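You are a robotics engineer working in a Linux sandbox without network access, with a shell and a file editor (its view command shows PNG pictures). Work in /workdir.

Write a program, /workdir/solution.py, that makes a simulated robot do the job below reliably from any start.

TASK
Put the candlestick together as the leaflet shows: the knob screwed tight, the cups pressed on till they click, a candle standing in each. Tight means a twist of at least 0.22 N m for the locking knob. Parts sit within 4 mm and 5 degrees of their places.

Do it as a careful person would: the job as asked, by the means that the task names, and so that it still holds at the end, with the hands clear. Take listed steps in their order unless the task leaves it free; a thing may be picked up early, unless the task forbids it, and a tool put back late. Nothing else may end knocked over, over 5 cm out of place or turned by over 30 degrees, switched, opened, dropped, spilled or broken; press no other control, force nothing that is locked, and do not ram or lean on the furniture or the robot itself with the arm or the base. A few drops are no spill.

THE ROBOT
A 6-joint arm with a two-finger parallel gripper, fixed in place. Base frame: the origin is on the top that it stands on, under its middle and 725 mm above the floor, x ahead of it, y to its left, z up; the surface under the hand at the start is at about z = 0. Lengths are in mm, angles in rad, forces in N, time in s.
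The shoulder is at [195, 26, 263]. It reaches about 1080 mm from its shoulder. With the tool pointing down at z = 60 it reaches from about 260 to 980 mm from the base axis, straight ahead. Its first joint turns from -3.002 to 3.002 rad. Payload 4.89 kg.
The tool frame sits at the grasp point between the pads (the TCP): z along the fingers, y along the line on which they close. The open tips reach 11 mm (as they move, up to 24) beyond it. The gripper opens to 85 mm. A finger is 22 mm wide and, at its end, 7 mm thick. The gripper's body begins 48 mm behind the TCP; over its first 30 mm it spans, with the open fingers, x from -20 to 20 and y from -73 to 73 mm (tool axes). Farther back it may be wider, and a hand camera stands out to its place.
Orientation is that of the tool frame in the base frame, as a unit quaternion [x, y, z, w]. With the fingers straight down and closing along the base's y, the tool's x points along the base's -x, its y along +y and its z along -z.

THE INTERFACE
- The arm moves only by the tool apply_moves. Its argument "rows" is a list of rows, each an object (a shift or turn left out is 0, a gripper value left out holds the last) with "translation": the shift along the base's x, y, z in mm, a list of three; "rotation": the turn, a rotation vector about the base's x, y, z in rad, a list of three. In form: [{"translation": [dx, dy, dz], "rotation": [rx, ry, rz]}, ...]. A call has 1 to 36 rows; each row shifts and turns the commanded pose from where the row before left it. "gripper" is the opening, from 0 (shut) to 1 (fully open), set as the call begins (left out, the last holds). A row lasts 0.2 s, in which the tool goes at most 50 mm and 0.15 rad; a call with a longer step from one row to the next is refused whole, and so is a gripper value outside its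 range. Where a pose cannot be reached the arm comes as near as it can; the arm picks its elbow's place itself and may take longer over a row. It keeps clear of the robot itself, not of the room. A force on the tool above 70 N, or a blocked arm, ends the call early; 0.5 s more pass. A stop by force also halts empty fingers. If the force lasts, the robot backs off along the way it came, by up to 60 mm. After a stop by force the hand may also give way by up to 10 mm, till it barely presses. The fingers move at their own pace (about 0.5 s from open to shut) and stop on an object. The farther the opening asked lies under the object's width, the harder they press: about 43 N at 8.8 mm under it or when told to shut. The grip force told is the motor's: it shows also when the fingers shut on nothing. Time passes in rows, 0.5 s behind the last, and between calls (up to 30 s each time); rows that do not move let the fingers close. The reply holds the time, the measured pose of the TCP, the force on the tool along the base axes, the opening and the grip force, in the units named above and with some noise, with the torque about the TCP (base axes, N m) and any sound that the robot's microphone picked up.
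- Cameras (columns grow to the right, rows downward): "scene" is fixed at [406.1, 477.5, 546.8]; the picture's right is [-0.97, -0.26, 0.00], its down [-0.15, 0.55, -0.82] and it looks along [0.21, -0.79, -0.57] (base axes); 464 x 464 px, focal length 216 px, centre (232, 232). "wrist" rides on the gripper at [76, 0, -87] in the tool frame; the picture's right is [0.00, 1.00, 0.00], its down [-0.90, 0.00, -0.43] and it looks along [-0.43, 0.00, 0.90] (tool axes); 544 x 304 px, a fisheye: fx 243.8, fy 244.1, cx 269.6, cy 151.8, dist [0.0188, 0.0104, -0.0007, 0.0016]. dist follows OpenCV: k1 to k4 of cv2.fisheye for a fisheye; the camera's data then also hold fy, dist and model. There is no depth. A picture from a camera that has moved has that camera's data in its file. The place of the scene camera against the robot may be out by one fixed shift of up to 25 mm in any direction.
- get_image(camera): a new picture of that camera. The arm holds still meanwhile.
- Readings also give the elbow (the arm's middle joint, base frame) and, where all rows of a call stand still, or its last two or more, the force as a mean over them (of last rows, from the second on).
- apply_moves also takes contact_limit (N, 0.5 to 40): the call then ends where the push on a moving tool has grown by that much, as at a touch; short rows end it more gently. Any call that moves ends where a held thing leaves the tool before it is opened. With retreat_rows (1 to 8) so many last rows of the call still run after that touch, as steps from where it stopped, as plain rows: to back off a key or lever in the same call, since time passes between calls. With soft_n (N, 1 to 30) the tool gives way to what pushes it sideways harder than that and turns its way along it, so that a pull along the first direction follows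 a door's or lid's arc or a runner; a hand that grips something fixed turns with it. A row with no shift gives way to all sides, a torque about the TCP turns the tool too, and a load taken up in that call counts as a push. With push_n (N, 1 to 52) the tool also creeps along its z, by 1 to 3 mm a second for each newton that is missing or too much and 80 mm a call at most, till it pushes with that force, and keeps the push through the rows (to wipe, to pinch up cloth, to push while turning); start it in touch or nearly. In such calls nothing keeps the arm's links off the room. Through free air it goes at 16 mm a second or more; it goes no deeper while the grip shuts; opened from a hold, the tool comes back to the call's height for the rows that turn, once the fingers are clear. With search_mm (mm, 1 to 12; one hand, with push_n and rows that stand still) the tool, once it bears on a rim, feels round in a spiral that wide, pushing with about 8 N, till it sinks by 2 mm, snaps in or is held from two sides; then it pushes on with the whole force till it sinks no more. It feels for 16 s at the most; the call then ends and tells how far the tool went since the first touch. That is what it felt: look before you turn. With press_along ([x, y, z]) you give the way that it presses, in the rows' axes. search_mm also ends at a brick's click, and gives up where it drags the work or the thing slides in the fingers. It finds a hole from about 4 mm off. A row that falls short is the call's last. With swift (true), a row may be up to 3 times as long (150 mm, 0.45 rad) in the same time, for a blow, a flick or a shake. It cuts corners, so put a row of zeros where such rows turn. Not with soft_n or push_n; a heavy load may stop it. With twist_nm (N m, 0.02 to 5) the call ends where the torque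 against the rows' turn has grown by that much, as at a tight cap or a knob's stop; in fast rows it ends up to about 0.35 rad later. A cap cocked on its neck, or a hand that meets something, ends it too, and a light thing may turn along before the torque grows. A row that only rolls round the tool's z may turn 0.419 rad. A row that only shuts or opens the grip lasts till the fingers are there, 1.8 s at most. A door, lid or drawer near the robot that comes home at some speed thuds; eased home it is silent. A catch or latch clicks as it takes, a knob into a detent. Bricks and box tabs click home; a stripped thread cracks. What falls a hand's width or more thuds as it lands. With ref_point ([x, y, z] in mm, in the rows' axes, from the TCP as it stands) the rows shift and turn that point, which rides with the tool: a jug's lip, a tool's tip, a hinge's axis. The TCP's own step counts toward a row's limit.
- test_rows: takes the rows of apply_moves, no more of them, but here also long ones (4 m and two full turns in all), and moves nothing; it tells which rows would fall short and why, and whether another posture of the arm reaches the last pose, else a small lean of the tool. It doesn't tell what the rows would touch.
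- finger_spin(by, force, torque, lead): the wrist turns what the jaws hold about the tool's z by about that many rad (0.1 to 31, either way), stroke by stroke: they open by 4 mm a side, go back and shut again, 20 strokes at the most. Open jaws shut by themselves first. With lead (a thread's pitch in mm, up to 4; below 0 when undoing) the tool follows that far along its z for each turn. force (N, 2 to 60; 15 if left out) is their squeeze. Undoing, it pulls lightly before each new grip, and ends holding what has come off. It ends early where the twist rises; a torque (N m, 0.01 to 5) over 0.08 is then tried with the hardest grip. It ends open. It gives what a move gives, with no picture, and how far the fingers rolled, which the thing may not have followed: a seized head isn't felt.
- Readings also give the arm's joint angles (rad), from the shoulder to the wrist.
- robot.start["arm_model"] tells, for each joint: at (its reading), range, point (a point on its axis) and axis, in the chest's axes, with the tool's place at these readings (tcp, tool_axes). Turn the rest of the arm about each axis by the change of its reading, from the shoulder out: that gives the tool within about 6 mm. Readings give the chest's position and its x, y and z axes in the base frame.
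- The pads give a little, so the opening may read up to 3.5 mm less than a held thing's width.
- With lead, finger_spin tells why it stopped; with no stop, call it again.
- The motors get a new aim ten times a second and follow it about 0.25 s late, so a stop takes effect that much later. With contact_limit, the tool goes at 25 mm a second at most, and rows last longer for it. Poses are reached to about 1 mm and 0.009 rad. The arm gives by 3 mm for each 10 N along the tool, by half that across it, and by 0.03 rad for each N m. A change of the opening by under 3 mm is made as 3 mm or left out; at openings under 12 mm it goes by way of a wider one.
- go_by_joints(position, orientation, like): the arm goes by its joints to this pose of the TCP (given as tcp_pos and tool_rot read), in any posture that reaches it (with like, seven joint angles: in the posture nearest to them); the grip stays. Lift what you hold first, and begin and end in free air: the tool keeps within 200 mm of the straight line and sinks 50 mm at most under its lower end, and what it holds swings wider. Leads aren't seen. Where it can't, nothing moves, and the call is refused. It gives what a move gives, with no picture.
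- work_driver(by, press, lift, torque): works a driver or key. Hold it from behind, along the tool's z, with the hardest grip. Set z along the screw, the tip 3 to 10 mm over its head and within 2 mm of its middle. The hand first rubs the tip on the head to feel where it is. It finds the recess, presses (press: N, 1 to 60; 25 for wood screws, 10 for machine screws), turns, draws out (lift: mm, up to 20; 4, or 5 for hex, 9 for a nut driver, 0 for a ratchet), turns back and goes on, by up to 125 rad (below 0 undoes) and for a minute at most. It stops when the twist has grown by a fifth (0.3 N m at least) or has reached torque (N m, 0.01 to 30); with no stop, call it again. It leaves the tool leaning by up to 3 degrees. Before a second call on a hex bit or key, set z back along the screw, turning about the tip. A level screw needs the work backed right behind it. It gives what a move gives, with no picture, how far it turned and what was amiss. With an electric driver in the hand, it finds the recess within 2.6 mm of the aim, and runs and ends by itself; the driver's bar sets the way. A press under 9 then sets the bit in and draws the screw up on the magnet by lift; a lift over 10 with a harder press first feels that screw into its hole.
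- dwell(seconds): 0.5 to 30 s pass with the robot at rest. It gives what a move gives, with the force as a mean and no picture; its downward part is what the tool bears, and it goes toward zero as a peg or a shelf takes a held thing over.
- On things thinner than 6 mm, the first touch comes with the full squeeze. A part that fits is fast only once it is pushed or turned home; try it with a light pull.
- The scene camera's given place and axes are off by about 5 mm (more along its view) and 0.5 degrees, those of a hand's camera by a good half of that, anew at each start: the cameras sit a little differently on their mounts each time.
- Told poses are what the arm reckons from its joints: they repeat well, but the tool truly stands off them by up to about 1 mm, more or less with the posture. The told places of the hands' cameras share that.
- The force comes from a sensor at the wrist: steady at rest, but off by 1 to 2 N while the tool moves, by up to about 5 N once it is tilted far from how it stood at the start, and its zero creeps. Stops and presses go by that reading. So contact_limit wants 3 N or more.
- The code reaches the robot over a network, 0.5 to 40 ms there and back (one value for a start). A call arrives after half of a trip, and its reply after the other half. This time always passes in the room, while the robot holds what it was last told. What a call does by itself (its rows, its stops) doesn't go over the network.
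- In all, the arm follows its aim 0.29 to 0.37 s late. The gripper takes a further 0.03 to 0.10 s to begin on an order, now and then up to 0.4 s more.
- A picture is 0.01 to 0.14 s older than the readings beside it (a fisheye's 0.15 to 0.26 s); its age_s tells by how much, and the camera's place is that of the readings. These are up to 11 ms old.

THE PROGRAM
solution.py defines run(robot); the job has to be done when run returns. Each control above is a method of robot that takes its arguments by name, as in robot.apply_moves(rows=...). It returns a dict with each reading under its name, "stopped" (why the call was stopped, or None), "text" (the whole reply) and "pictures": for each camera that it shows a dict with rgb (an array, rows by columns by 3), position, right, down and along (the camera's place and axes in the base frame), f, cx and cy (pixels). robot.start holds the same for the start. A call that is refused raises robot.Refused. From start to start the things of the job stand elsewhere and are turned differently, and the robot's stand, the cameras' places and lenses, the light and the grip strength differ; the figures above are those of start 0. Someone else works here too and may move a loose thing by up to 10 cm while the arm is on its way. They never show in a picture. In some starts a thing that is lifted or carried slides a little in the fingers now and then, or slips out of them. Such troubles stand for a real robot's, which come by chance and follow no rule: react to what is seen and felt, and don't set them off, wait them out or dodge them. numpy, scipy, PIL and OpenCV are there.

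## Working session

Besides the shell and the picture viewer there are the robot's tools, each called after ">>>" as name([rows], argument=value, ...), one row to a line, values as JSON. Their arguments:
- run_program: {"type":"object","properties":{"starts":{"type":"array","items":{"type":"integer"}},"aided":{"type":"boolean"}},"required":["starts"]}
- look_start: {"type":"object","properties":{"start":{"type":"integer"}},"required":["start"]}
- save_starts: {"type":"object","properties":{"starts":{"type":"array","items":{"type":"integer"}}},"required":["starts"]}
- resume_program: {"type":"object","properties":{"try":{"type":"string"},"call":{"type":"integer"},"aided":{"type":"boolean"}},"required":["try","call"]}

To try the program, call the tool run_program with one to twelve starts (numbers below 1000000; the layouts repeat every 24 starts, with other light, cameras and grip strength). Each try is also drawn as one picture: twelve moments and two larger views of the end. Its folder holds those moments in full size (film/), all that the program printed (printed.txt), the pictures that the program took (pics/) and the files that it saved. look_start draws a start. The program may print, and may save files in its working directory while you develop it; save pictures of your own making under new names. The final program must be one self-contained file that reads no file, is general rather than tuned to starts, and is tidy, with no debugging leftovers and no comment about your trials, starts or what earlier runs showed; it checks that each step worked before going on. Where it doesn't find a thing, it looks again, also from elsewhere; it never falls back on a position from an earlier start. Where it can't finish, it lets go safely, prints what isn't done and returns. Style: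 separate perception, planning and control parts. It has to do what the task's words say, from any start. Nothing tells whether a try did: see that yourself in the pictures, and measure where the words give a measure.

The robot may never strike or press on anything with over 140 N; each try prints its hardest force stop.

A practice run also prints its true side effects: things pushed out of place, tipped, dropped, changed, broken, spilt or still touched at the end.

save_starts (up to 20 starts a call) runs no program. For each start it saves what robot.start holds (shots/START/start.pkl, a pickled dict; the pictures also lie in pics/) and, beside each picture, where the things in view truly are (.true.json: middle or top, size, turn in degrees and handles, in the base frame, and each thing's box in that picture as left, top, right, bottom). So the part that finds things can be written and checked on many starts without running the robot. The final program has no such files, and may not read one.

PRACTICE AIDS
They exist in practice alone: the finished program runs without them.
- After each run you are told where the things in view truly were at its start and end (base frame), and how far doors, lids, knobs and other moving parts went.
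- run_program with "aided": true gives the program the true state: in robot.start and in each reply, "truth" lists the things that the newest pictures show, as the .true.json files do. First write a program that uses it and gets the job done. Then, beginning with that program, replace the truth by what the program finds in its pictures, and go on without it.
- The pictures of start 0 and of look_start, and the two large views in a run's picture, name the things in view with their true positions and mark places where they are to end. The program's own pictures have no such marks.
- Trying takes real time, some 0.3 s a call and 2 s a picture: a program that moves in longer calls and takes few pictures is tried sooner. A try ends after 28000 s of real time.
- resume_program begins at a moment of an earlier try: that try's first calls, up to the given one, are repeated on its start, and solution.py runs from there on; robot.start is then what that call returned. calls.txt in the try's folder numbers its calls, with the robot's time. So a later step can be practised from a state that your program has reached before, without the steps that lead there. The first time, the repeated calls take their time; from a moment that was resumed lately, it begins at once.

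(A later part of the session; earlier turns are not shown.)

```bash
cd /workdir; cat src/d_*.py src/e_*.py
```

```text
# ======================================================================================
# Perception: pictures, and fitting shapes to them
# ======================================================================================

CAMERA_AT = np.array([76.3, 0.0, -86.3])
CAMERA_PITCH = deg(25.5)
CAMERA_MOUNT = frame(turn(-CAMERA_PITCH * EY) @ turn(np.pi / 2 * UP), CAMERA_AT)
MOUNT_DOUBT = np.array([3.0, 3.0, 5.0, 0.008, 0.008, 0.008])


def sample(image, pixels):
    """Image values at (column, row) positions of any leading shape."""
    pixels = np.asarray(pixels, np.float32)
    flat = pixels.reshape(-1, 2)
    padded = np.vstack([flat, np.zeros((-len(flat) % 512 + 512, 2), np.float32)]).reshape(-1, 512, 2)
    values = cv2.remap(image, padded, None, cv2.INTER_LINEAR, borderMode=cv2.BORDER_REPLICATE)
    return values.reshape(-1, *image.shape[2:])[:len(flat)].reshape(*pixels.shape[:-1], *image.shape[2:])


def ramp(values, low, high):
    return np.clip((values - low) / (high - low), 0, 1)


def tones_of(image):
    """Red over green, green over blue, and green, as logarithms."""
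    red, green, blue = np.moveaxis(np.log(image + 4), -1, 0)
    return np.stack([red - green, green - blue, green], axis=-1)


def colour_maps(tones):
    """How much each pixel looks like each material, from its tones against the table's hue."""
    a, b, light = np.moveaxis(tones, -1, 0)
    table = ramp(np.hypot(a - 0.01, 0.7 * (b - 0.01)), 0.075, 0.045)
    light = light - np.median(light[table > 0.5] if table.sum() > 500 else light)
    blue = ramp(-a - b, 0.36, 0.58) * ramp(-b, 0.15, 0.25) * ramp(light, 0.25, 0.0)
    red = ramp(a - np.abs(b), 0.2, 0.4)
    yellow = ramp(b - 0.8 * a, 0.14, 0.3) * ramp(b, 0.1, 0.2)
    wood = ramp(a, 0.07, 0.13) * (1 - yellow) * (1 - red)
    grey = ramp(-a - b, 0.55, 0.35)
    return {'table': table * ramp(light, -1.2, -0.8), 'blue': blue, 'red': red, 'yellow': yellow, 'wood': wood,
            'rack': np.maximum(wood, blue), 'teal': ramp(-a - np.abs(b), 0.15, 0.3),
            'black': grey * ramp(-a - b, 0.08, 0.15) * ramp(light, -0.3, -0.5),
            'paper': grey * ramp(-a - b, 0.04, 0.09) * ramp(light, -0.3, -0.05)}


class Optics:
    """What has been learnt about one camera: its mounting error and the table's hue in it."""

    def __init__(self):
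        self.error = np.eye(4)
        self.cast = np.zeros(3, np.float32)

    def learn_cast(self, views, centre):
        """Take the commonest hue on the table round this point as the table's."""
        points = np.array([(centre[0] + x, centre[1] + y, 0.0) for x, y in product(range(-240, 241, 12), repeat=2)])
        hues = np.vstack([tones_of(sample(view.smooth, view.project(points[view.sees(points)])))[:, :2]
                          for view in views])
        company = (np.linalg.norm(hues[::4, None] - hues[::4], axis=2) < 0.03).sum(1)
        common = hues[::4][company.argmax()]
        self.cast[:2] = np.median(hues[np.linalg.norm(hues - common, axis=1) < 0.05], axis=0)


class View:
    """One picture with its camera; a wrist picture also knows the tool's pose and opening."""

    def __init__(self, picture, optics, width=None):
        self.optics = optics
        self.rgb = np.asarray(picture['rgb'])
        axes = np.array([picture['right'], picture['down'], picture['along']], float).T
        self.told = frame(Rotation.from_matrix(axes).as_matrix(), picture['position'])
        self.focal = np.array([picture['f'], picture.get('fy', picture['f'])], float)
        self.centre = np.array([picture['cx'], picture['cy']], float)
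        self.fisheye = picture.get('model') == 'fisheye'
        self.distortion = np.r_[np.asarray(picture.get('dist', np.zeros(4)))[3::-1], 1.0]
        self.smooth = cv2.GaussianBlur(self.rgb.astype(np.float32), (0, 0), 0.7)
        self.tool = self.told @ inverse(CAMERA_MOUNT)
        self.own_parts = [] if width is None else [(hand_shape(round(width)), self.tool)]
        self._colours = None

    @property
    def pose(self):
        return self.told @ self.optics.error

    @property
    def eye(self):
        return self.pose[:3, 3]

    def lens(self, local):
        """Pixels of points that are given in the camera's axes."""
        radius = np.hypot(local[..., 0], local[..., 1]) + 1e-9
        angle = np.arctan2(radius, local[..., 2])
        if self.fisheye:
            angle = np.minimum(angle, 1.7)
            bent = angle * np.polyval(self.distortion, angle ** 2)
        else:
            bent = np.tan(np.minimum(angle, 1.5))
        return local[..., :2] * (bent / radius)[..., None] * self.focal + self.centre

    def project(self, points):
        return self.lens(carry(inverse(self.pose), points))

    def in_frame(self, pixels, margin=3):
        rows, columns = self.rgb.shape[:2]
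        inside = (pixels > margin).all(-1) & (pixels < [columns - 1 - margin, rows - 1 - margin]).all(-1)
        if self.fisheye:
            inside &= np.linalg.norm(pixels - self.centre, axis=-1) < columns / 2 - 6
        return inside

    def hidden(self, points, solids):
        """Which points have the hand or one of the (shape, pose) solids in front of them."""
        hidden = np.zeros(len(points), bool)
        rays, ranges = unit(self.eye - points), np.linalg.norm(self.eye - points, axis=1)
        for shape, pose in self.own_parts + list(solids):
            offset = carry(pose, shape.middle) - points
            nearest = (offset * rays).sum(1)
            near = np.flatnonzero((np.linalg.norm(offset - nearest[:, None] * rays, axis=1) < shape.reach) & ~hidden)
            steps = nearest[near, None] + np.arange(-shape.reach, shape.reach, max(1.2, shape.reach ** 2 / 12000))
            ray, step = np.nonzero((steps > 0.8) & (steps < ranges[near, None] - 20))
            if len(ray):
                probes = points[near[ray]] + steps[ray, step, None] * rays[near[ray]]
                hidden[near[ray[shape.holds(carry(inverse(pose), probes))]]] = True
        return hidden

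    def sees(self, points, solids=()):
        seen = self.in_frame(self.project(points))
        seen[seen] = ~self.hidden(points[seen], solids)
        return seen

    def cover(self, mask, solids):
        """Clear the pixels that the solids take up in a mask of the picture's size."""
        for shape, pose in solids:
            spacing = max(3, round(shape.reach / 25))
            points = carry(pose, shape.filling(spacing))
            pixels = self.project(points)
            radii = 1 + 0.75 * spacing * self.focal[0] / np.maximum(np.linalg.norm(points - self.eye, axis=1), 30)
            near = (np.abs(pixels - self.centre) < self.centre + 20).all(1)
            for pixel, radius in zip(np.round(pixels[near]).astype(int).tolist(), radii[near].round().astype(int).tolist()):
                cv2.circle(mask, pixel, radius, 0, -1)

    def field(self):
        """A mask of the pixels that show the room."""
        mask = self.in_frame(np.dstack(np.indices(self.rgb.shape[:2])[::-1])).astype(np.float32)
        self.cover(mask, self.own_parts)
        return mask

    def colour(self, name):
        if self._colours is None:
            self._colours = colour_maps(tones_of(self.smooth) - self.optics.cast)
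        return self._colours[name]


class Edges:
    """The edge samples of a shape that one view can see."""

    def __init__(self, view, shape, pose, others=()):
        rows = shape.edges(carry(inverse(pose), view.eye))
        points = carry(pose, rows[:, :3])
        pixels = view.project(points)
        tangents = view.project(points + rows[:, 3:6] @ pose[:3, :3].T) - pixels
        scale = view.focal[0] / np.linalg.norm(points - view.eye, axis=1)
        keep = view.in_frame(pixels) & (np.linalg.norm(tangents, axis=1) > 0.25 * scale) & (points[:, 2] > -3)
        keep[keep] = ~view.hidden(points[keep], [(shape, pose), *others])
        self.view, self.colour, self.local, self.pixels = view, shape.colour, rows[keep, :3], pixels[keep]
        self.normals = unit(tangents[keep]) @ np.array([[0.0, 1.0], [-1.0, 0.0]])
        outward = view.project(points[keep] + rows[keep, 6:] @ pose[:3, :3].T) - self.pixels
        self.outline = rows[keep, 6:].any(1)
        self.normals[(outward * self.normals).sum(1) < 0] *= -1

    def find(self, window):
        """Look across each sample for a colour step; sets targets and contrast."""
        offsets = np.arange(-window - 1, window + 1.01, 0.25)
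        across = self.pixels[:, None] + offsets[:, None] * self.normals[:, None]
        along = self.normals[:, None, ::-1] * [1, -1]
        profile = sum(sample(self.view.smooth, across + k * along) for k in (-1, 0, 1)) / 3
        step = np.linalg.norm(profile[:, 4:] - profile[:, :-4], axis=2)
        offsets, before, here, after = offsets[3:-3], step[:, :-2], step[:, 1:-1], step[:, 2:]
        merit = np.where((here >= before) & (here > after), here * np.exp(-0.5 * (offsets / window) ** 2), 0)
        inner, outer = (sample(self.view.colour(self.colour), across[:, 3:-3] + k * self.normals[:, None]) for k in (-2, 2))
        ending = self.outline[:, None] * np.maximum(inner - outer, 0) * (window > 2.5)
        best = np.arange(len(merit)), (merit * (1 + 3 * ending)).argmax(1)
        curve = np.minimum(before[best] - 2 * here[best] + after[best], -1e-6)
        self.offsets = offsets[best[1]] + np.clip(0.125 * (before[best] - after[best]) / curve, -0.2, 0.2)
        self.targets = self.pixels + self.offsets[:, None] * self.normals
        self.contrast = merit[best]
        return self

    def tints(self):
        """How much the picture has the shape's colour just inside its outline."""
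        return sample(self.view.colour(self.colour), (self.pixels - 1.8 * self.normals)[self.outline])

    def linearise(self, pose, pivot):
        """Misses in pixels, and their rates by a (shift, turn) of the shape and of the camera."""
        camera = self.view.pose
        points = carry(pose, self.local)
        local = carry(inverse(camera), points)
        pixels = self.view.lens(local)
        rate = np.stack([((self.view.lens(local + 0.01 * e) - pixels) * self.normals).sum(1) / 0.01
                         for e in np.eye(3)], axis=1)
        world = rate @ camera[:3, :3].T
        misses = ((self.targets - pixels) * self.normals).sum(1)
        return misses, np.c_[world, np.cross(points - pivot, world)], -np.c_[rate, np.cross(local, rate)]


@dataclass
class Fit:
    pose: np.ndarray
    quality: float    # the share of edge samples that lie on an edge, lessened where the colour is wrong


def best_of(fits):
    return max(fits, key=lambda fit: fit.quality)


def fit_shape(shape, pose, views, doubt, others=(), windows=(4, 2.5, 1.5, 1.5), axes=None,
              pivot=None, calibrate=False, full_contrast=3.5):
    """Fit a shape's pose to the edges in the views.

    doubt gives the prior spread of the shift along and the turn about the given axes (the
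    base's by default) at the pivot.  With calibrate, the camera's mounting is fitted too.
    Edges that are fainter than full_contrast count less towards the quality.
    """
    basis = np.kron(np.eye(2), np.eye(3) if axes is None else axes)
    pivot = shape.middle if pivot is None else pivot
    spread = np.r_[doubt, MOUNT_DOUBT if calibrate else np.zeros(6)] + 1e-6
    optics = views[0].optics
    total = np.r_[np.zeros(6), optics.error[:3, 3], turn_vector(optics.error[:3, :3])] * calibrate
    for window in windows:
        edges = [Edges(view, shape, pose, others).find(window) for view in views]
        contrast = np.concatenate([e.contrast for e in edges])
        if len(contrast) < 8:
            return Fit(pose, 0.0)
        for scale in (window / 2, window / 4, window / 4, window / 5):
            about = carry(pose, pivot)
            misses, by_shape, by_camera = map(np.concatenate, zip(*(e.linearise(pose, about) for e in edges)))
            rates = np.c_[by_shape @ basis, by_camera] * spread
            weights = ramp(contrast, 2.5, 11.5) / (1 + (misses / scale) ** 2) / 0.7 ** 2
            step = spread * np.linalg.solve(rates.T @ (rates * weights[:, None]) + np.eye(12),
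                                            rates.T @ (weights * misses) - total / spread)
            total += step
            move = basis @ step[:6]
            pose = shifted(turned(pose, move[3:], about), move[:3])
            if calibrate:
                optics.error = optics.error @ frame(turn(step[9:]), step[6:9])
    share = (np.abs(misses) < 0.8) @ ramp(contrast, 3.3, full_contrast) / (len(misses) + 4)
    tints = np.concatenate([e.tints() for e in edges])
    return Fit(pose, float(share * ramp(tints.sum() / (len(tints) + 1), 0.05, 0.35)))


def best_fit(shape, guesses, views, doubt, others=(), windows=(8, 5, 3, 2), **options):
    """Try each guess, and polish those that come out best."""
    fits = sorted((fit_shape(shape, guess, views, doubt, others, windows, **options) for guess in guesses),
                  key=lambda fit: -fit.quality)
    return best_of(fit_shape(shape, fit.pose, views, doubt, others, (2.5, 1.5, 1.5), **options) for fit in fits[:3])


def calibrate_on_foot(views, guess):
    """Fit the hand camera's mounting, and the foot's pose, to views of the foot from several sides."""
    plate = fit_shape(FOOT.plate, guess, views, [10, 10, 0.3, 0, 0, 0], [(post(40, FOOT_TOP), guess)],
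                      (20, 14, 8, 5, 3, 2), calibrate=True)
    guesses = [turned(plate.pose, deg(yaw) * UP) for yaw in range(0, 90, 9)]
    rough = best_fit(FOOT, guesses, views, [2, 2, 0.1, 0, 0, 0.1], windows=(6, 4, 3))
    return fit_shape(FOOT, rough.pose, views, [3, 3, 0.3, 0, 0, 0.1], windows=(6, 4, 3, 2, 1.5, 1.5), calibrate=True)


# ======================================================================================
# Perception: the table from above
# ======================================================================================

class Chart:
    """Maps of each colour at chosen heights over the table, merged from several views."""

    CELL = 5.0
    X, Y = np.meshgrid(np.arange(-350.0, 1150, CELL), np.arange(-1150.0, 600, CELL))

    def __init__(self, views, covered=()):
        self.views, self.blocking = views, list(covered)
        self.masks = [view.field() for view in views]
        self.cover(covered)

    def cover(self, solids):
        """Leave known solids out of all that is looked for from now on."""
        self._layers = {}
        for view, mask in zip(self.views, self.masks):
            view.cover(mask, solids)

    def layer(self, colour, z):
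        """How much the cells at this height have the colour; near views count most."""
        if (colour, z) not in self._layers:
            points = np.dstack([self.X, self.Y, np.full_like(self.X, z)])
            total, weight = 0.0, 0.05
            for view, mask in zip(self.views, self.masks):
                pixels = view.project(points).astype(np.float32)
                sharpness = np.minimum(500 / np.linalg.norm(points - view.eye, axis=2), 1.3).astype(np.float32) ** 3
                seen = cv2.remap(mask, pixels, None, cv2.INTER_NEAREST) * sharpness
                total += seen * cv2.remap(view.colour(colour), pixels, None, cv2.INTER_LINEAR)
                weight += seen
            self._layers[colour, z] = (total / weight) ** 2
        return self._layers[colour, z]

    def bare_table(self):
        """The places (x, y) of the cells in broad stretches of bare table."""
        bare = cv2.morphologyEx((self.layer('table', 0) > 0.3).astype(np.uint8), cv2.MORPH_OPEN, np.ones((13, 13))) > 0
        return np.c_[self.X[bare], self.Y[bare]]

    def _match(self, shape, pose):
        """For each cell: how well the shape's colour fills the shape there and ends at its sides."""
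        gap = max(1, round(0.07 * shape.reach / self.CELL))
        offsets = self.CELL * np.arange(-(shape.reach // self.CELL + 3 * gap + 1), shape.reach // self.CELL + 3 * gap + 2)
        x, y = np.meshgrid(offsets, offsets)
        low, top = (f(carry(pose, shape.corners)[:, 2]) for f in (np.min, np.max))
        scores = []
        for z in 4 * np.round(np.arange(top - 5, low + min(8, (top - low) / 3), -max(12, (top - low) / 5)) / 4):
            inner = shape.distance(carry(inverse(pose), np.dstack([x, y, np.full_like(x, z)]))) < self.CELL / 3
            near, far = (cv2.dilate(inner.astype(np.uint8), cv2.getStructuringElement(cv2.MORPH_ELLIPSE, (k, k)))
                         for k in (2 * gap + 1, 6 * gap + 1))
            if inner.any():
                kernel = inner / inner.sum() - (far - near) / float((far - near).sum())
                scores.append((inner.sum() ** 0.5, cv2.filter2D(self.layer(shape.colour, z), -1, kernel.astype(np.float32))))
        return sum(weight * score for weight, score in scores) / sum(weight for weight, _ in scores)

    def spot(self, shape, tilt=0.0, height=0.0, least=0.2):
        """(score, pose) of the places where the shape seems to rest in this way, best first."""
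        period = shape.period if tilt == 0 else 2 * np.pi
        yaws = np.arange(0, max(period, 1e-3), max(deg(5), 5 / shape.reach))
        best, which = np.full(self.X.shape, -1.0), np.zeros(self.X.shape)
        for yaw in yaws:
            score = self._match(shape, resting(shape, (0, 0), yaw, tilt, height))
            which[score > best] = yaw
            best = np.maximum(best, score)
        peaks = zip(*np.nonzero((best == maximum_filter(best, 9)) & (best > least)))
        return sorted(((float(best[at]), resting(shape, (self.X[at], self.Y[at]), which[at], tilt, height))
                       for at in peaks), key=lambda found: -found[0])


def find_leaflet(chart):
    """The pose in which the leaflet's sheet covers the most paper and its margin the least, or None."""
    foot, top = np.array([-97.0, 0, 0]), np.array([53.0, 0, 262])
    steps = np.r_[-0.07, -0.02, 0.02, np.linspace(0.07, 0.93, 6), 0.98, 1.02, 1.07]
    across, up = (a.reshape(-1, 1) for a in np.meshgrid(steps, steps))
    points = foot + up * (top - foot) + (across - 0.5) * 420 * EY
    points[up[:, 0] < 0] = points[up[:, 0] < 0] * [1, 1, 0] - 10 * EX
    inner = ((np.abs(across - 0.5) < 0.5) & (np.abs(up - 0.5) < 0.5))[:, 0]
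    papers = [cv2.morphologyEx(view.colour('paper'), cv2.MORPH_CLOSE, np.ones((5, 5))) for view in chart.views]

    def scores(places):
        cosine, sine = np.cos(places[:, 2:]), np.sin(places[:, 2:])
        world = np.dstack([places[:, :1] + cosine * points[:, 0] - sine * points[:, 1],
                           places[:, 1:2] + sine * points[:, 0] + cosine * points[:, 1], 0 * sine + points[:, 2]])
        fronts = unit(np.c_[-cosine, -sine, np.full_like(sine, (top - foot)[0] / top[2])])
        total = 0.0
        for view, mask, paper in zip(chart.views, chart.masks, papers):
            values = sample(np.dstack([(paper - 0.3) * mask, paper * mask]), view.project(world))
            squarely = np.maximum((fronts * unit(view.eye - world.mean(1))).sum(1), 0)
            total += squarely * values[:, inner, 0].mean(1) - 0.5 * values[:, ~inner, 1].mean(1)
        return total

    def best_near(heading):
        cells = random.choice(odds.size, 1500, p=odds / odds.sum())
        places = np.c_[chart.X.ravel()[cells], chart.Y.ravel()[cells], random.normal(heading, 0.3, len(cells))]
        for spread in (60, 40, 25, 15, 8, 4):
            best = places[np.argsort(-scores(places))[:spread]]
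            places = np.vstack([best, np.repeat(best, 900 // spread, axis=0)])
            places[spread:] += random.normal(0, spread, (len(places) - spread, 3)) * [1, 1, 0.004]
        return places[scores(places).argmax()]

    random = np.random.default_rng(0)
    odds = chart.layer('paper', 128).ravel().astype(float) + 1e-9
    finalists = np.array([best_near(k * np.pi / 4) for k in range(8)])
    x, y, yaw = finalists[scores(finalists).argmax()]
    note('leaflet scores', scores(finalists), np.degrees(wrap(finalists[:, 2])).round())  #DEV
    return upright(x, y, 0, yaw) if scores(finalists).max() > 0.1 else None
```

```bash
cd /workdir; cat src/f_*.py src/g_*.py
```

```text
# ======================================================================================
# Perception: telling where the parts are
# ======================================================================================

SURE = 0.55       # the quality of a fit that can be trusted
LIKELY = 0.35     # ... and of one that is better than no measurement


def nearest_views(views, point, solids, count=3):
    seeing = [view for view in views if view.sees(point[None], solids)[0]]
    return sorted(seeing, key=lambda view: norm(view.eye - point))[:count]


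def overlap(first, second):
    """The share of the first solid that lies within the second."""
    points = carry(inverse(second[1]) @ first[1], first[0].filling(6))
    return float(np.mean(second[0].distance(points) < 1))


def levelled(shape, pose):
    """The same pose of a round shape, turned about its axis so that its x lies level."""
    if shape.period:
        return pose
    axis = pose[:3, 2]
    across = unit(np.cross(axis, UP)) if 0.05 < tilt_of(pose) < 3.09 else unit(EX - axis * axis[0])
    return frame(np.c_[across, np.cross(axis, across), axis], pose[:3, 3])


def either_way_up(shape, fit, fit_from, margin):
    """This fit or, if it is better by a margin, the fit of a candle turned end for end."""
    if shape is not CANDLE:
        return fit
    other = fit_from(turned(fit.pose, np.pi * fit.pose[:3, 0], carry(fit.pose, shape.middle)))
    return other if other.quality > fit.quality + margin else fit


def colour_evidence(shape, view, others):
    """For each pixel: from -0.5 to 0.5 as it has the shape's colour; 0 where that tells nothing."""
    seen = view.field()
    view.cover(seen, [solid for solid in others if solid[0].colour == shape.colour])
    return seen * (ramp(view.colour(shape.colour), 0.1, 0.6) - 0.5)


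def colour_heap(shape, near, views, others):
    """The middle of the space round a point that has the shape's colour in the views, or None."""
    steps = np.arange(-130, 131, 4.0)
    grid = np.stack(np.meshgrid(near[0] + steps, near[1] + steps, np.arange(3, near[2] + 70, 4.0)), axis=-1)
    votes = np.array([sample(colour_evidence(shape, view, others), view.project(grid)) for view in views])
    filled = (votes.sum(0) > 0.7) & (votes.min(0) > -0.3)
    density = gaussian_filter(filled.astype(float), shape.reach / 10) * (1 - np.linalg.norm(grid - near, axis=-1) / 400)
    heap = filled & (np.linalg.norm(grid - grid.reshape(-1, 3)[density.argmax()], axis=-1) < 1.3 * shape.reach)
    return grid[heap].mean(0) if heap.sum() > 20 else None


def rank_silhouettes(shape, stances, shifts, views, others):
    """The stances, each moved by the shift at which it covers most of its colour and least else; best first."""
    points = shape.filling(round(shape.reach / 18, 1))
    points = points[points[:, 2] > shape.bare]
    evidence = [cv2.copyMakeBorder(colour_evidence(shape, view, others), *[200] * 4, 0) for view in views]
    ranked = []
    for stance in stances:
        scores, middle = -1e6 * (shape.underside(stance) + shifts[:, 2] < -8), carry(stance, shape.middle)
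        for view, image in zip(views, evidence):
            pixels = np.clip(view.project(carry(stance, points)) + 200.5, 50, np.array(image.shape[::-1]) - 50).astype(int)
            low, high = pixels.min(0), pixels.max(0) + 1
            mask = np.zeros((high - low)[::-1], np.float32)
            mask[pixels[:, 1] - low[1], pixels[:, 0] - low[0]] = 1
            mask = cv2.morphologyEx(mask, cv2.MORPH_CLOSE, np.ones((3, 3)))
            table = cv2.matchTemplate(image[low[1] - 48:high[1] + 48, low[0] - 48:high[0] + 48], mask, cv2.TM_CCORR)
            scores += sample(table, view.project(middle + shifts) - view.project(middle) + 48)
        ranked.append((scores.max(), shifted(stance, shifts[scores.argmax()])))
    return [pose for _, pose in sorted(ranked, key=lambda pair: -pair[0])]


def fit_resting(kind, pose, views, others, windows=(10, 6, 4, 2.5)):
    """Fit a part that rests about as given; an upright one may be on the table or in its holder."""
    shape, standing = kind.shape, tilt_of(pose) < 0.3
    doubt = [6, 6, 0.3, 0, 0, 0.1 if shape.period or not standing else 0.0]
    rises = [height - shape.underside(pose) for height in {0.0, kind.raised}]
    rises = rises if standing and shape.underside(pose) < 20 else [0.0]
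    fits = [(best_fit(shape, [shifted(pose, rise * UP)], views, doubt, others, windows), rise) for rise in rises]
    return max(fits, key=lambda pair: pair[0].quality + 0.1 * (abs(pair[1]) < 3))[0]


def fit_anyhow(kind, pose, views, others):
    """Fit a part that lies in any way near this pose, from views of several sides."""
    shape, middle = kind.shape, carry(pose, kind.shape.middle)

    def ranked(stances, sideways, upward):
        return rank_silhouettes(shape, stances, np.array(list(product(sideways, sideways, upward)), float), views, others)

    def polished(guesses):
        return best_fit(shape, guesses, views, [4, 4, 3, 0.15, 0.15, 0.15], others, (6, 4, 2.5))

    tilts = (0.0, *kind.rests) if shape.period else deg(np.arange(0, 181, 15))
    height = shape.underside(pose) - 8 if shape.underside(pose) > 45 else 0.0
    stances = [resting(shape, middle, yaw, tilt, height) for tilt in tilts
               for yaw in np.linspace(0, 2 * np.pi, 36 if shape.period else int(24 * np.sin(tilt)) + 1, False)]
    fit = polished([pose] + ranked(stances, range(-20, 21, 2), range(0, 31, 3))[:8])
    heap = colour_heap(shape, middle, views, others) if fit.quality < SURE + 0.1 else None
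    if heap is not None:
        rotations = Rotation.random(2000 if shape.period else 250, 0).as_matrix()
        stances = [frame(rotation, heap - rotation @ shape.middle) for rotation in rotations]
        stances = [turned(stance, deg(vector), carry(stance, shape.middle))
                   for stance in ranked(stances, range(-24, 25, 4), range(-24, 25, 4))[:12]
                   for vector in product((-9, 0, 9), repeat=3)]
        fit = best_of([fit, polished(ranked(stances, range(-8, 9, 2), range(-8, 9, 2))[:16])])
    return either_way_up(shape, fit, lambda guess: polished([guess]), 0.0)


def spot_parts(chart, kind, count, ruled_out, fallen):
    """The likeliest places of up to so many parts of a kind; with fallen, lying ones are looked for too."""
    shape, found = kind.shape, []
    stances = [(0.0, kind.raised * (kind is not CUPS))] + [(tilt, 0.0) for tilt in kind.rests if fallen and shape.reach > 40]
    for tilt, height in stances:
        spots = [(score, pose, carry(pose, shape.middle)) for score, pose in chart.spot(shape, tilt, height)]
        spots = [spot for spot in spots if norm((spot[2] - SHOULDER)[:2]) < 1100 and not ruled_out(spot[2])]
        for score, pose, middle in spots[:count + 3]:
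            views = nearest_views(chart.views, middle, chart.blocking)
            if views:
                guesses = [pose, turned(pose, np.pi * UP, middle)] if shape.period or tilt else [pose]
                fit = best_of(fit_resting(kind, guess, views, chart.blocking, (5, 3, 2)) for guess in guesses)
                found.append((score * (fit.quality + 0.1), Part(kind, levelled(shape, fit.pose), fit.quality > SURE)))
    parts = []
    for merit, part in sorted(found, key=lambda pair: (not pair[1].sure, -pair[0])):
        if merit > 0.08 and all(overlap(part.solid, other.solid) < 0.04 for other in parts):
            parts.append(part)
    note('spot', kind.name, [(round(m, 2), p.middle.round().tolist(), p.sure) for m, p in sorted(found, key=lambda pair: -pair[0])][:count + 2])  #DEV
    return parts[:count]


def spot_near(chart, shape, points, reach, least):
    """The best pose of a fixture that stands within reach of one of the points, or None."""
    for _, pose in chart.spot(shape, least=least):
        if any(norm((pose[:3, 3] - point)[:2]) < reach for point in points):
            return pose
    return None


def fit_held(shape, held, view):
    """Fit a held part, which may have slid or swung between the pads; its pose is in the tool's frame."""
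    pads = 6.0 * UP
    options = dict(axes=view.tool[:3, :3], pivot=carry(inverse(held), pads))
    if not shape.period:
        options['full_contrast'] = 20       # the shading of a round part passes for faint edges

    def fit_among(swings, slides_across, slides_out, looseness=0.04):
        guesses = [view.tool @ shifted(turned(held, deg(swing) * EY, pads), x * EX + z * UP)
                   for swing, x, z in product(swings, slides_across, slides_out)]
        return best_fit(shape, guesses, [view], [1.5, 0.4, 1.5, 0.004, looseness, 0.004], windows=(7, 4, 2.5, 1.5), **options)

    fit = fit_among((0, -7, 7), (0,), (0,))
    if fit.quality < 0.85:
        wider = fit_among(range(-45, 46, 9), (0, -5, 5), (0, 6, 12, 18))
        fit = wider if wider.quality > fit.quality + 0.04 else fit
    slight = angle_between(fit.pose[:3, 2], (view.tool @ held)[:3, 2]) < deg(3.2)
    if slight or not shape.period:      # a swing takes clear evidence
        across, _, out = carry(inverse(view.tool) @ fit.pose, options['pivot']) - pads
        steady = fit_among((0,), {0, round(across)}, {0, round(out)}, 0.004)
        fit = steady if steady.quality > fit.quality - (0.25 if slight and not shape.period else 0.15) else fit
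    return Fit(inverse(view.tool) @ fit.pose, fit.quality)


def fit_in_place(shape, pose, views, others):
    """Fit the foot or a mounted part, which should be very near this pose."""
    doubt = [2, 2, 0.1, 0, 0, 0.03] if shape is FOOT else [2, 2, 0.5, 0.015, 0.015, 0.03 * bool(shape.period)]

    def fit_from(guess):
        return best_of(best_fit(shape, [guess], views, doubt, others, windows) for windows in ((4, 2.5), (10, 6, 4, 2.5)))

    return either_way_up(shape, fit_from(pose), fit_from, 0.05)


def fit_foot(views, guess, mounted):
    """Fit the foot near a guess, in whichever way it is turned; the mounted solids, in its frame, tell which."""
    plate = fit_shape(FOOT.plate, guess, views, [10, 10, 0.1, 0, 0, 0], [(post(40, FOOT_TOP), guess)], (14, 8, 5, 3))

    def agreement(yaw):
        foot = turned(plate.pose, deg(yaw) * UP)
        return sum(sample(view.colour(shape.colour), view.project(carry(foot @ pose, shape.filling(6)))).mean()
                   for view, (shape, pose) in product(views, mounted)) - abs(yaw) / 200

    yaws = [max(range(-180, 180, 2), key=agreement)] if mounted else range(-45, 45, 9)
    guesses = [turned(plate.pose, deg(yaw) * UP) for yaw in yaws]
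    others = [(shape, guesses[0] @ pose) for shape, pose in mounted]
    return best_fit(FOOT, guesses, views, [2, 2, 0.1, 0, 0, 0.02 if mounted else 0.1], others, (6, 4, 3))


def sits_at(shape, pose, seat):
    """Whether a part is down in a seat and straight; the seat's place is less certain than its height."""
    askew = norm(turn_vector(pose[:3, :3] @ seat[:3, :3].T)) if shape.period else tilt_of(pose)
    offset = carry(pose, shape.middle) - carry(seat, shape.middle)
    return norm(offset[:2]) < 8 and abs(offset[2]) < 4 and askew < deg(5)


# ======================================================================================
# Planning: the arm's reach and its ways through the air
# ======================================================================================

SHOULDER = np.array([60.0, 0.0, 263.0])
UPPER_ARM, FOREARM, WRIST_LINK, TOOL_LENGTH = 425.0, 392.0, 100.0, 242.0
WRIST_SIDE, WRIST_WIDTH = 134.0, 127.0      # tool and forearm lie in two planes beside the first axis
ROLL_LIMIT = 3.0
ELBOW_FACES, ELBOW_RADIUS = (209.0, -50.0), 58.0      # how far to the left of the first axis the elbow ends
SWING_LIMIT = -1.86         # beyond this the forearm meets the robot's mast
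TOOL_DOWN = np.diag([-1.0, 1.0, -1.0])


class Posture:
    """How the arm stands for each of the given tool poses."""

    def __init__(self, poses):
        axis = poses[..., :3, 2]
        self.wrist = poses[..., :3, 3] - TOOL_LENGTH * axis
        self.swing = self.swing_for(self.wrist)
        ahead = np.stack([np.cos(self.swing), np.sin(self.swing), 0 * self.swing], axis=-1)
        left = np.cross(UP, ahead)
        link = unit(np.cross(axis, left))
        self.pitch = np.arctan2(-link[..., 2], (link * ahead).sum(-1))
        self.bank = np.arcsin(np.clip((axis * left).sum(-1), -1, 1))
        self.roll = np.arctan2((poses[..., :3, 1] * link).sum(-1), -(poses[..., :3, 0] * link).sum(-1))
        middle = self.wrist - WRIST_LINK * link
        self.housings = np.stack([self.wrist, middle, middle - WRIST_WIDTH * left], axis=-2)
        forward, rise = ((middle - SHOULDER) * ahead).sum(-1), middle[..., 2] - SHOULDER[2]
        self.span = np.hypot(forward, rise)
        cosine = (UPPER_ARM ** 2 + self.span ** 2 - FOREARM ** 2) / (2 * UPPER_ARM * self.span)
        self.rearing = -UPPER_ARM * np.cos(np.arctan2(rise, forward) + np.arccos(np.clip(cosine, -1, 1)))
        hindmost = SHOULDER - np.maximum(self.rearing + ELBOW_RADIUS, 0)[..., None] * ahead
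        self.elbow = np.array([hindmost + side * left for side in ELBOW_FACES])
        self.radius = np.linalg.norm((self.wrist - SHOULDER)[..., :2], axis=-1)

    @staticmethod
    def swing_for(wrist):
        offset = wrist - SHOULDER
        radius = np.maximum(np.hypot(offset[..., 0], offset[..., 1]), WRIST_SIDE)
        return np.arctan2(offset[..., 1], offset[..., 0]) - np.arcsin(WRIST_SIDE / radius)


def reachable(world, poses, spare=0.0):
    """Which tool poses the arm can take with its elbow over the table, and with some mm to spare."""
    posture = Posture(np.asarray(poses))
    return ((posture.span < UPPER_ARM + FOREARM - 6) & (posture.span > 135) & (posture.radius > WRIST_SIDE + 40)
            & (np.abs(posture.roll) < ROLL_LIMIT) & (np.abs(posture.bank) < 1.15)
            & (posture.swing > SWING_LIMIT + spare / 150) & (world.beyond.distance(posture.elbow).min(0) > spare))


def glide(start, goal, bulge, step=48.0):
    """Tool poses, a row apart, on a line that bends round the robot, by a bulge more than it must."""
    ends = Posture(np.array([start, goal]))
    share = np.linspace(0, 1, 200)[:, None]
    wrist = (1 - share) * ends.wrist[0] + share * ends.wrist[1]
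    outward = (wrist - SHOULDER) * [1, 1, 0]
    lack = np.minimum((1 - share) * ends.radius[0] + share * ends.radius[1], 430) - np.linalg.norm(outward, axis=1, keepdims=True)
    wrist += unit(outward) * (np.maximum(lack, 0) + bulge * np.sin(np.pi * share))
    angles = np.c_[ends.pitch, ends.bank, -ends.roll]
    rotations = (Rotation.from_rotvec(Posture.swing_for(wrist)[:, None] * UP)
                 * Rotation.from_euler('YXZ', (1 - share) * angles[0] + share * angles[1]))
    axes = rotations.as_matrix() @ TOOL_DOWN
    places = wrist + TOOL_LENGTH * axes[:, :, 2]
    effort = np.r_[0, np.cumsum(np.maximum(np.linalg.norm(np.diff(places, axis=0), axis=1) / step,
                                           (rotations[1:] * rotations[:-1].inv()).magnitude() / 0.14))]
    marks = np.linspace(0, effort[-1], int(effort[-1] * 1.06) + 2)[1:-1]
    return [frame(axes[k], places[k]) for k in np.searchsorted(effort, marks)] + [goal]
```

```bash
cd /workdir; cat src/h_*.py
```

```text
# ======================================================================================
# Planning: room for the hand, routes, viewpoints, grips and placings
# ======================================================================================

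STANDOFF = 70.0       # how far behind a grip the hand stops to look
SHOVE = 60.0          # how far a part that cannot be gripped is shoved ...
RUN_UP = 16.0         # ... and from how far behind it the fingers start
HEADROOM = 105.0      # nothing that stands loose on the table is higher
MOST_LEAN = deg(82)   # how far the hand may lean, as in reaching under the stand's plate
EASE = 6.0            # how far the arm keeps from its limits where it has the choice


def part_balls(shape, pose):
    points = carry(pose, shape.filling(7))
    return np.c_[points, np.full(len(points), 3.5)]


def clearance(poses, balls, solids, floor=0.0):
    """For each tool pose: the least gap, up to 40, from the balls and the wrist to the solids and a floor."""
    poses = np.asarray(poses).reshape(-1, 4, 4)
    centres = np.einsum('nij,bj->nbi', poses[:, :3, :3], balls[:, :3]) + poses[:, None, :3, 3]
    centres = np.concatenate([centres, Posture(poses).housings], axis=1)
    radii = np.broadcast_to(np.r_[balls[:, 3], [68.0] * 3], centres.shape[:2])
    gaps = np.minimum(centres[..., 2] - radii - floor, 40.0)
    for shape, pose in solids:
        near = np.linalg.norm(centres - carry(pose, shape.middle), axis=-1) < shape.reach + radii + 40
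        gaps[near] = np.minimum(gaps[near], shape.distance(carry(inverse(pose), centres[near])) - radii[near])
    return gaps.min(axis=1)


def backed(poses, back, lift=0.0):
    """Tool poses drawn back along their own axis and lifted."""
    poses = np.array(poses)
    poses[..., :3, 3] += lift * UP - back * poses[..., :3, 2]
    return poses


def working_room(poses, width, lift, solids):
    """For each pose: the least gap as the open hand comes or goes along its axis, and as the shut one rises."""
    stations = ([(width + SPARE, back, 0) for back in np.linspace(0, STANDOFF, 6)]
                + [(width, 0, share * lift) for share in (0, 0.5, 1)])
    gaps = np.full(len(poses), np.inf)
    for opening, back, rise in stations:
        free = gaps > 0
        gaps[free] = np.minimum(gaps[free], clearance(backed(poses[free], back, rise), hand_balls(round(opening)), solids))
    return gaps


def line(*corners, step=12.0):
    """Closely spaced poses on the straight lines through the given ones."""
    poses = [corners[0]]
    for start, goal in zip(corners, corners[1:]):
        shift, vector = goal[:3, 3] - start[:3, 3], turn_vector(goal[:3, :3] @ start[:3, :3].T)
        count = int(max(norm(shift), 150 * norm(vector)) / step) + 1
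        poses += [shifted(turned(start, vector * k / count), shift * k / count) for k in range(1, count + 1)]
    return poses


def within_reach(world, pose):
    """The pose, moved towards the middle of the arm's range as far as need be; the wrist stays as it is."""
    posture = Posture(pose)
    outward = unit((pose[:3, 3] - SHOULDER) * [1, 1, 0])
    inward = outward * np.sign(500 - norm((pose[:3, 3] - SHOULDER)[:2]))
    steps = sorted(product(range(0, 400, 10), range(0, 300, 20)), key=norm)
    shifts = np.array(steps) @ [inward, np.cross(UP, outward)]
    swings = Posture.swing_for(posture.wrist + shifts) - posture.swing
    options = np.array([shifted(turned(pose, swing * UP, posture.wrist), shift) for swing, shift in zip(swings, shifts)])
    return options[reachable(world, options, EASE).argmax()]


def climb(world, pose, lift):
    """Poses that rise from this one by so much, straight up for as long as the arm can."""
    if lift <= 0:
        return [pose]
    straight = np.array([shifted(pose, rise * UP) for rise in np.r_[np.arange(0, lift, 10), lift]])
    possible = reachable(world, straight)
    if possible.all():
        return [pose, straight[-1]]
    return [pose, straight[max(possible.argmin() - 1, 0)], within_reach(world, straight[-1])]


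def plan_route(world, start, goal, balls):
    """Tool poses that lead to the goal: up, across above everything, and down; None if there is no way."""
    def room(poses, floor=0.0):
        return clearance(poses, balls, world.obstacles(), floor).min()

    def way_up(pose, height):
        back = -pose[:3, 2]
        for dodge in [0 * back, 50 * back, 110 * back] + [30 * level(k * np.pi / 3) for k in range(6)]:
            drawn = shifted(pose, dodge)
            lowest = (carry(drawn, balls[:, :3])[:, 2] - balls[:, 3]).min()
            poses = [pose] * int(dodge.any()) + climb(world, drawn, height - lowest)
            if (not dodge.any() or reachable(world, drawn)) and room(line(*poses)) > least:
                return poses
        return None

    at_ends = room([start, goal]) - 0.5
    least = min(2.0, at_ends)
    direct = line(start, goal)
    if len(direct) < 7 and reachable(world, direct[1:]).all() and room(direct) > least:
        return [goal]
    options = []
    for height in (135, 170, 210, 250, 300, 360):
        up, down = way_up(start, height), way_up(goal, height)
        glides = (glide(up[-1], down[-1], bulge) for bulge in (0, 40, 90) if up and down)
        across = next((poses for poses in glides if reachable(world, poses).all()), None)
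        if across:
            options.append((room(up[-1:] + across, HEADROOM), up[1:] + across + down[-2::-1] * (len(down) > 1)))
            if options[-1][0] > 25:
                break
    gap, route = max(options, key=lambda option: option[0], default=(-np.inf, None))
    return route if gap > min(8.0, at_ends) else None


def viewpoint(target, heading, lean, distance):
    """The tool pose that has the target in the middle of the picture."""
    camera = frame(pointing_down(heading, lean)) @ CAMERA_MOUNT
    return frame(pointing_down(heading, lean), target - distance * camera[:3, 2] - camera[:3, 3])


def plan_viewpoints(world, target, heading, lean, distance, balls, floor):
    """Free viewpoints with a clear sight of the target, those nearest to the wished one first."""
    solids = world.obstacles()
    changes = sorted(product(np.arange(-3, 3.1, 0.4) + 0.2, (0, -0.25, 0.25, -0.5, 0.5), (0, 40, 90, 160)),
                     key=lambda change: abs(change[0]) + 2.5 * abs(change[1]) + change[2] / 100)
    poses = np.array([viewpoint(target, heading + a, lean + b, distance + c) for a, b, c in changes])
    poses = poses[reachable(world, poses, EASE)]
    poses = poses[(clearance(poses, balls, solids) > 26) & (clearance(poses, balls, [], floor) > 10)]
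    blocking = [(shape, pose) for shape, pose in solids if shape.distance(carry(inverse(pose), target[None]))[0] > 12]
    eyes = (poses @ CAMERA_MOUNT)[:, None, :3, 3]
    rays = eyes + np.linspace(0, 0.92, 30)[:, None] * (target - eyes)
    blocked = np.any([shape.distance(carry(inverse(pose), rays)).min(axis=1) < 2 for shape, pose in blocking], axis=0)
    return list(poses[np.argsort(blocked, kind='stable')])


def tilt_from_down(poses):
    return np.arccos(np.clip(-poses[:, 2, 2], -1, 1))


def strain(poses, here):
    """A cost for nearing the arm's limits, and for rolling the wrist far from where it is."""
    posture = Posture(poses)
    return (2 * np.abs(posture.roll - Posture(here).roll) + 12 * ramp(np.abs(posture.roll), 2.6, ROLL_LIMIT)
            + 120 * ramp(tilt_from_down(poses), deg(63), MOST_LEAN)
            + 12 * ramp(posture.span, 770, 811) + 12 * ramp(posture.radius, 260, 175)
            + 12 * ramp(posture.rearing, 40, 190) + 12 * ramp(posture.swing, SWING_LIMIT + 0.1, SWING_LIMIT))


def crowding(gaps):
    return np.where(gaps < 0.8, np.inf, 25 * ramp(gaps, 2.2, 0.8) + 10 * ramp(gaps, 12, 0))


@dataclass
class Placing:
    cost: float
    tool: np.ndarray      # the tool as it lets go
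    hover: float          # from how far above it comes down
    index: int = None     # the seat, or None on the table

    @property
    def way(self):
        return [backed(self.tool, 0, self.hover), self.tool, backed(self.tool, STANDOFF)]


def rank_placings(world, targets, extra, held, width, hover, here, indices):
    """Placings that bring the held part to the target poses, best first."""
    poses = np.array(targets) @ inverse(held)
    stations = [poses, backed(poses, 0, hover), backed(poses, STANDOFF)]
    usable = np.flatnonzero(reachable(world, stations).all(0) & (tilt_from_down(poses) < MOST_LEAN))
    poses = poses[usable]
    gaps = working_room(poses, width, hover, world.obstacles())
    costs = np.asarray(extra)[usable] + crowding(gaps) + strain(poses, here)
    return [Placing(costs[k], poses[k], hover, indices[usable[k]]) for k in np.argsort(costs) if np.isfinite(costs[k])]


def plan_mounts(world, kind, held, width, here, taken=None):
    """Ways to bring a part, held at this pose in the tool's frame, to a free seat."""
    if kind is not world.due() or angle_between(held[:3, 2], -UP) > kind.most_lean:
        return []
    spins = [0.0] if kind.shape.period else np.arange(0, 6.28, deg(15))
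    indices, targets = zip(*[(index, world.seat(kind, index) @ upright(0, 0, 0, spin))
                             for index in world.free_seats(kind) for spin in spins])
    tools = np.array(targets) @ inverse(held)
    extra = np.zeros(len(targets))
    for part in world.loose:      # a seat over a part that is still to be fetched is better filled late
        if part.kind is kind and part is not taken and not kind.shape.period:
            extra += 40 * ramp(np.linalg.norm((np.array(targets)[:, :3, 3] - part.middle)[:, :2], axis=1), 130, 50)
    if kind is CUPS:      # the camera should see the arm from its side
        askew = [wrap(bearing(-tool[:3, 0]) - bearing(world.seat(kind, k)[:3, 0])) for k, tool in zip(indices, tools)]
        extra += 14 * np.abs(np.abs(askew) - deg(60))
    if kind is KNOBS:     # the wrist should have room for a first turn
        extra += 30 * ramp(Posture(tools).roll, -0.5, 0.5)
    return rank_placings(world, targets, extra, held, width, kind.hover, here, indices)


def free_places(world, count=6):
    """Places among the things on the table where it is bare and in easy reach."""
    chart = world.chart
    bare = cv2.blur(chart.layer('table', 0), (15, 15))[::6, ::6]
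    places = np.stack([chart.X[::6, ::6], chart.Y[::6, ::6], np.full(bare.shape, 8.0)], axis=-1)[bare > 0.3]
    tools = np.array([frame(pointing_down(yaw), place + 60 * UP) for place, yaw in zip(places, Posture.swing_for(places))])
    tools = tools.reshape(-1, 4, 4)
    handy = (reachable(world, tools, EASE) & (Posture(tools).swing > SWING_LIMIT + 0.15)
             & (clearance(tools, hand_balls(50), world.surroundings()) > 15))
    gaps = np.min([shape.distance(carry(inverse(pose), places)) for shape, pose in world.solids()], axis=0)
    from_foot, from_shoulder = (np.linalg.norm((places - point)[:, :2], axis=1) for point in (world.foot[:3, 3], SHOULDER))
    merits = (np.minimum(gaps, 130) + 100 * bare[bare > 0.3] - 2 * np.maximum(220 - from_foot, 0)
              - np.maximum(230 - world.beyond.distance(places), 0)
              - 0.5 * np.maximum(from_foot - 300, 0) - 0.5 * np.maximum(np.abs(from_shoulder - 540) - 100, 0))
    chosen = []
    for k in np.argsort(-merits):
        if len(chosen) < count and handy[k] and gaps[k] > 60 and all(norm(places[k] - other) > 70 for other in chosen):
            chosen.append(places[k])
    return chosen


def plan_put_downs(world, kind, held, width, here, places, former_tilt):
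    """Ways to put a held part on the table: standing, lying with its top to the robot, or just as it hangs."""
    jaws, targets, extra = bearing(held[1, :3]), [], []
    for (rank, place), tilt, yaw in product(enumerate(places), (0.0, *kind.rests), np.arange(0, 6.28, deg(30))):
        lying = 50 + 20 * abs(tilt) + 150 * (abs(tilt) > former_tilt - deg(20)) if tilt else 0.0
        for spin in (-jaws, np.pi - jaws) if tilt and not kind.shape.period else (0.0,):
            targets.append(resting(kind.shape, place, yaw, tilt, spin=spin))
            extra.append(3 * rank + lying + 10 * targets[-1][:2, 2] @ unit((place - SHOULDER)[:2]))
    for place, yaw in product(places, np.arange(0, 6.28, deg(60))):
        hanging = frame(pointing_down(yaw), place) @ held
        targets.append(shifted(hanging, -kind.shape.underside(hanging) * UP))
        extra.append(400.0)
    return rank_placings(world, targets, extra, held, width, 50.0, here, [None] * len(targets)) if targets else []


@dataclass
class Pick:
    cost: float
    grip: Grip
    tool: np.ndarray      # the tool as it grips
    lift: float           # how far the part has to rise before it is free

    @property
    def way(self):
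        return [backed(self.tool, STANDOFF), self.tool, backed(self.tool, 0, self.lift), backed(self.tool, 40, self.lift)]


def plan_picks(world, part, here, ignored=()):
    """Ways to grip a loose part from which it can be mounted, or else put down better; best first."""
    solids = world.obstacles(part, *ignored)
    return (rank_picks(world, part, free_picks(world, part, here, part.kind.grips, solids))
            or rank_picks(world, part, free_picks(world, part, here, part.kind.tight_grips, solids)))


def free_picks(world, part, here, candidates, solids):
    """Those grips that the arm can reach and for which the solids leave room."""
    kind, picks = part.kind, []
    lift = max(32.0, kind.entry + 6) if part.aloft else 32.0 if kind.shape.underside(part.pose) > 3 else 8.0
    for width in {grip.width for grip in candidates}:
        choice = [grip for grip in candidates if grip.width == width]
        poses = part.pose @ np.array([grip.pose for grip in choice])
        usable = np.flatnonzero(reachable(world, [poses, backed(poses, STANDOFF), backed(poses, 40, lift)]).all(0)
                                & (tilt_from_down(poses) < MOST_LEAN) & (np.abs(poses[:, 2, 1]) < 0.5))
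        poses = poses[usable]
        gaps = np.minimum(working_room(poses, width, lift, solids),
                          clearance(backed(poses, 40, lift), hand_balls(round(width)), solids))
        costs = crowding(gaps) + strain(poses, here) + 40 * np.abs(poses[:, 2, 1])
        picks += [Pick(cost + choice[k].cost, choice[k], pose, lift)
                  for k, pose, cost in zip(usable, poses, costs) if np.isfinite(cost)]
    return picks


def rank_picks(world, part, picks):
    """The picks in the order of their cost, with that of the next step added."""
    kind, places, onward, best = part.kind, None, {}, np.inf
    for pick in sorted(picks, key=lambda pick: pick.cost):
        grip = pick.grip
        if grip.family not in onward and pick.cost < best + 30:
            held = inverse(grip.pose)
            placings, detour = plan_mounts(world, kind, held, grip.width, pick.tool, part), 0.0
            if not placings:
                places = places or free_places(world)
                placings = plan_put_downs(world, kind, held, grip.width, pick.tool, places, tilt_of(part.pose))
                detour = 60.0
            onward[grip.family] = detour + placings[0].cost if placings else np.inf
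        pick.cost += onward.get(grip.family, np.inf)
        best = min(best, pick.cost)
    return sorted((pick for pick in picks if np.isfinite(pick.cost)), key=lambda pick: pick.cost)


def promising_first(world, kind, held, placings):
    """The placings on the table, led by one after which the part can be gripped to advantage."""
    tried = []
    for placing in placings:
        part = Part(kind, placing.tool @ held)
        if len(tried) < 14 and not any(alike(part.pose, pose, 30) for pose in tried):
            tried.append(part.pose)
            picks = plan_picks(world, part, placing.tool)
            if picks and picks[0].cost < (60 if tilt_of(part.pose) < 0.1 else 200):
                return [placing] + placings
    return placings


def shoving_ways(world, part, ahead):
    """Ways (above, behind, through, up) for the shut fingers to shove a part along, and the room on each."""
    body, balls, solids = carry(part.pose, part.kind.shape.filling(4)), hand_balls(0), world.obstacles(part)
    hands = np.array([frame(pointing_down(deg(heading), lean))
                      for heading, lean in product(range(0, 360, 30), (0, 0.3, -0.3, 0.6, -0.6, 0.9, -0.9))])
    hands = backed(hands, tip_reach(0))
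    hands[:, 2, 3] -= [(carry(pose, balls[:, :3])[:, 2] - balls[:, 3]).min() for pose in hands]
    body = body[np.abs((body - part.middle) @ np.cross(UP, ahead)) < 14]
    ways = [np.zeros((0, 4, 4, 4))]
    for height in np.arange(part.kind.shape.underside(part.pose) + 4, body[:, 2].max(initial=0) - 2, 12)[:3]:
        rear = ((body[body[:, 2] > height] - part.middle) @ ahead).min() - 10
        behind, through = backed(hands, 0, height), backed(hands, 0, height)
        behind[:, :2, 3] += (part.middle + (rear - RUN_UP) * ahead)[:2]
        through[:, :2, 3] += (part.middle + (rear + SHOVE) * ahead)[:2]
        ways.append(np.stack([backed(behind, STANDOFF), behind, through, backed(through, STANDOFF)], axis=1))
    ways = np.concatenate(ways)
    ways = ways[reachable(world, ways).all(axis=1)]
    room = np.full(len(ways), np.inf)
    for leg, share in product(range(3), np.linspace(0, 1, 5)):
        poses = (1 - share) * ways[room > 0, leg] + share * ways[room > 0, leg + 1]
        room[room > 0] = np.minimum(room[room > 0], clearance(poses, balls, solids + [part.solid] * (leg == 0)))
    return ways, room


def plan_shoves(world, part, here):
    """Ways to shove a part out into the open, best first."""
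    solids, places = world.obstacles(part), free_places(world)
    body, found, costs = carry(part.pose, part.kind.shape.filling(4)), [], []
    for ahead in map(level, deg(np.arange(0, 360, 20))):
        gaps = [min(shape.distance(carry(inverse(pose), body + distance * ahead)).min() for shape, pose in solids)
                for distance in np.linspace(0, SHOVE, 6)]
        if min(gaps) < min(gaps[0], 0) - 1.5 or not places:
            continue
        ways, room = shoving_ways(world, part, ahead)
        if room.max(initial=0) < 1:
            continue
        moved = Part(part.kind, shifted(part.pose, SHOVE * ahead))
        before, after = (min(norm(p.middle - place) for place in places) for p in (part, moved))
        gain = before - after + 150 * bool(plan_picks(world, moved, here, [part]))
        if gain > 0:
            behind = ways[:, 1]
            found += list(ways)
            costs += list(crowding(room) + strain(behind, here) + 20 * behind[:, 2, 2] + behind[:, 2, 3] - 0.6 * gain)
    return [list(found[k]) for k in np.argsort(costs) if np.isfinite(costs[k])]


def aligned(tool, held, target, round_part):
    """The tool pose nearest to this one that puts the held part at the target."""
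    if not round_part:
        return target @ inverse(held)
    part = tool @ held
    part = turned(part, unit(np.cross(part[:3, 2], target[:3, 2])) * angle_between(part[:3, 2], target[:3, 2]))
    return frame(part[:3, :3], target[:3, 3]) @ inverse(held)
```

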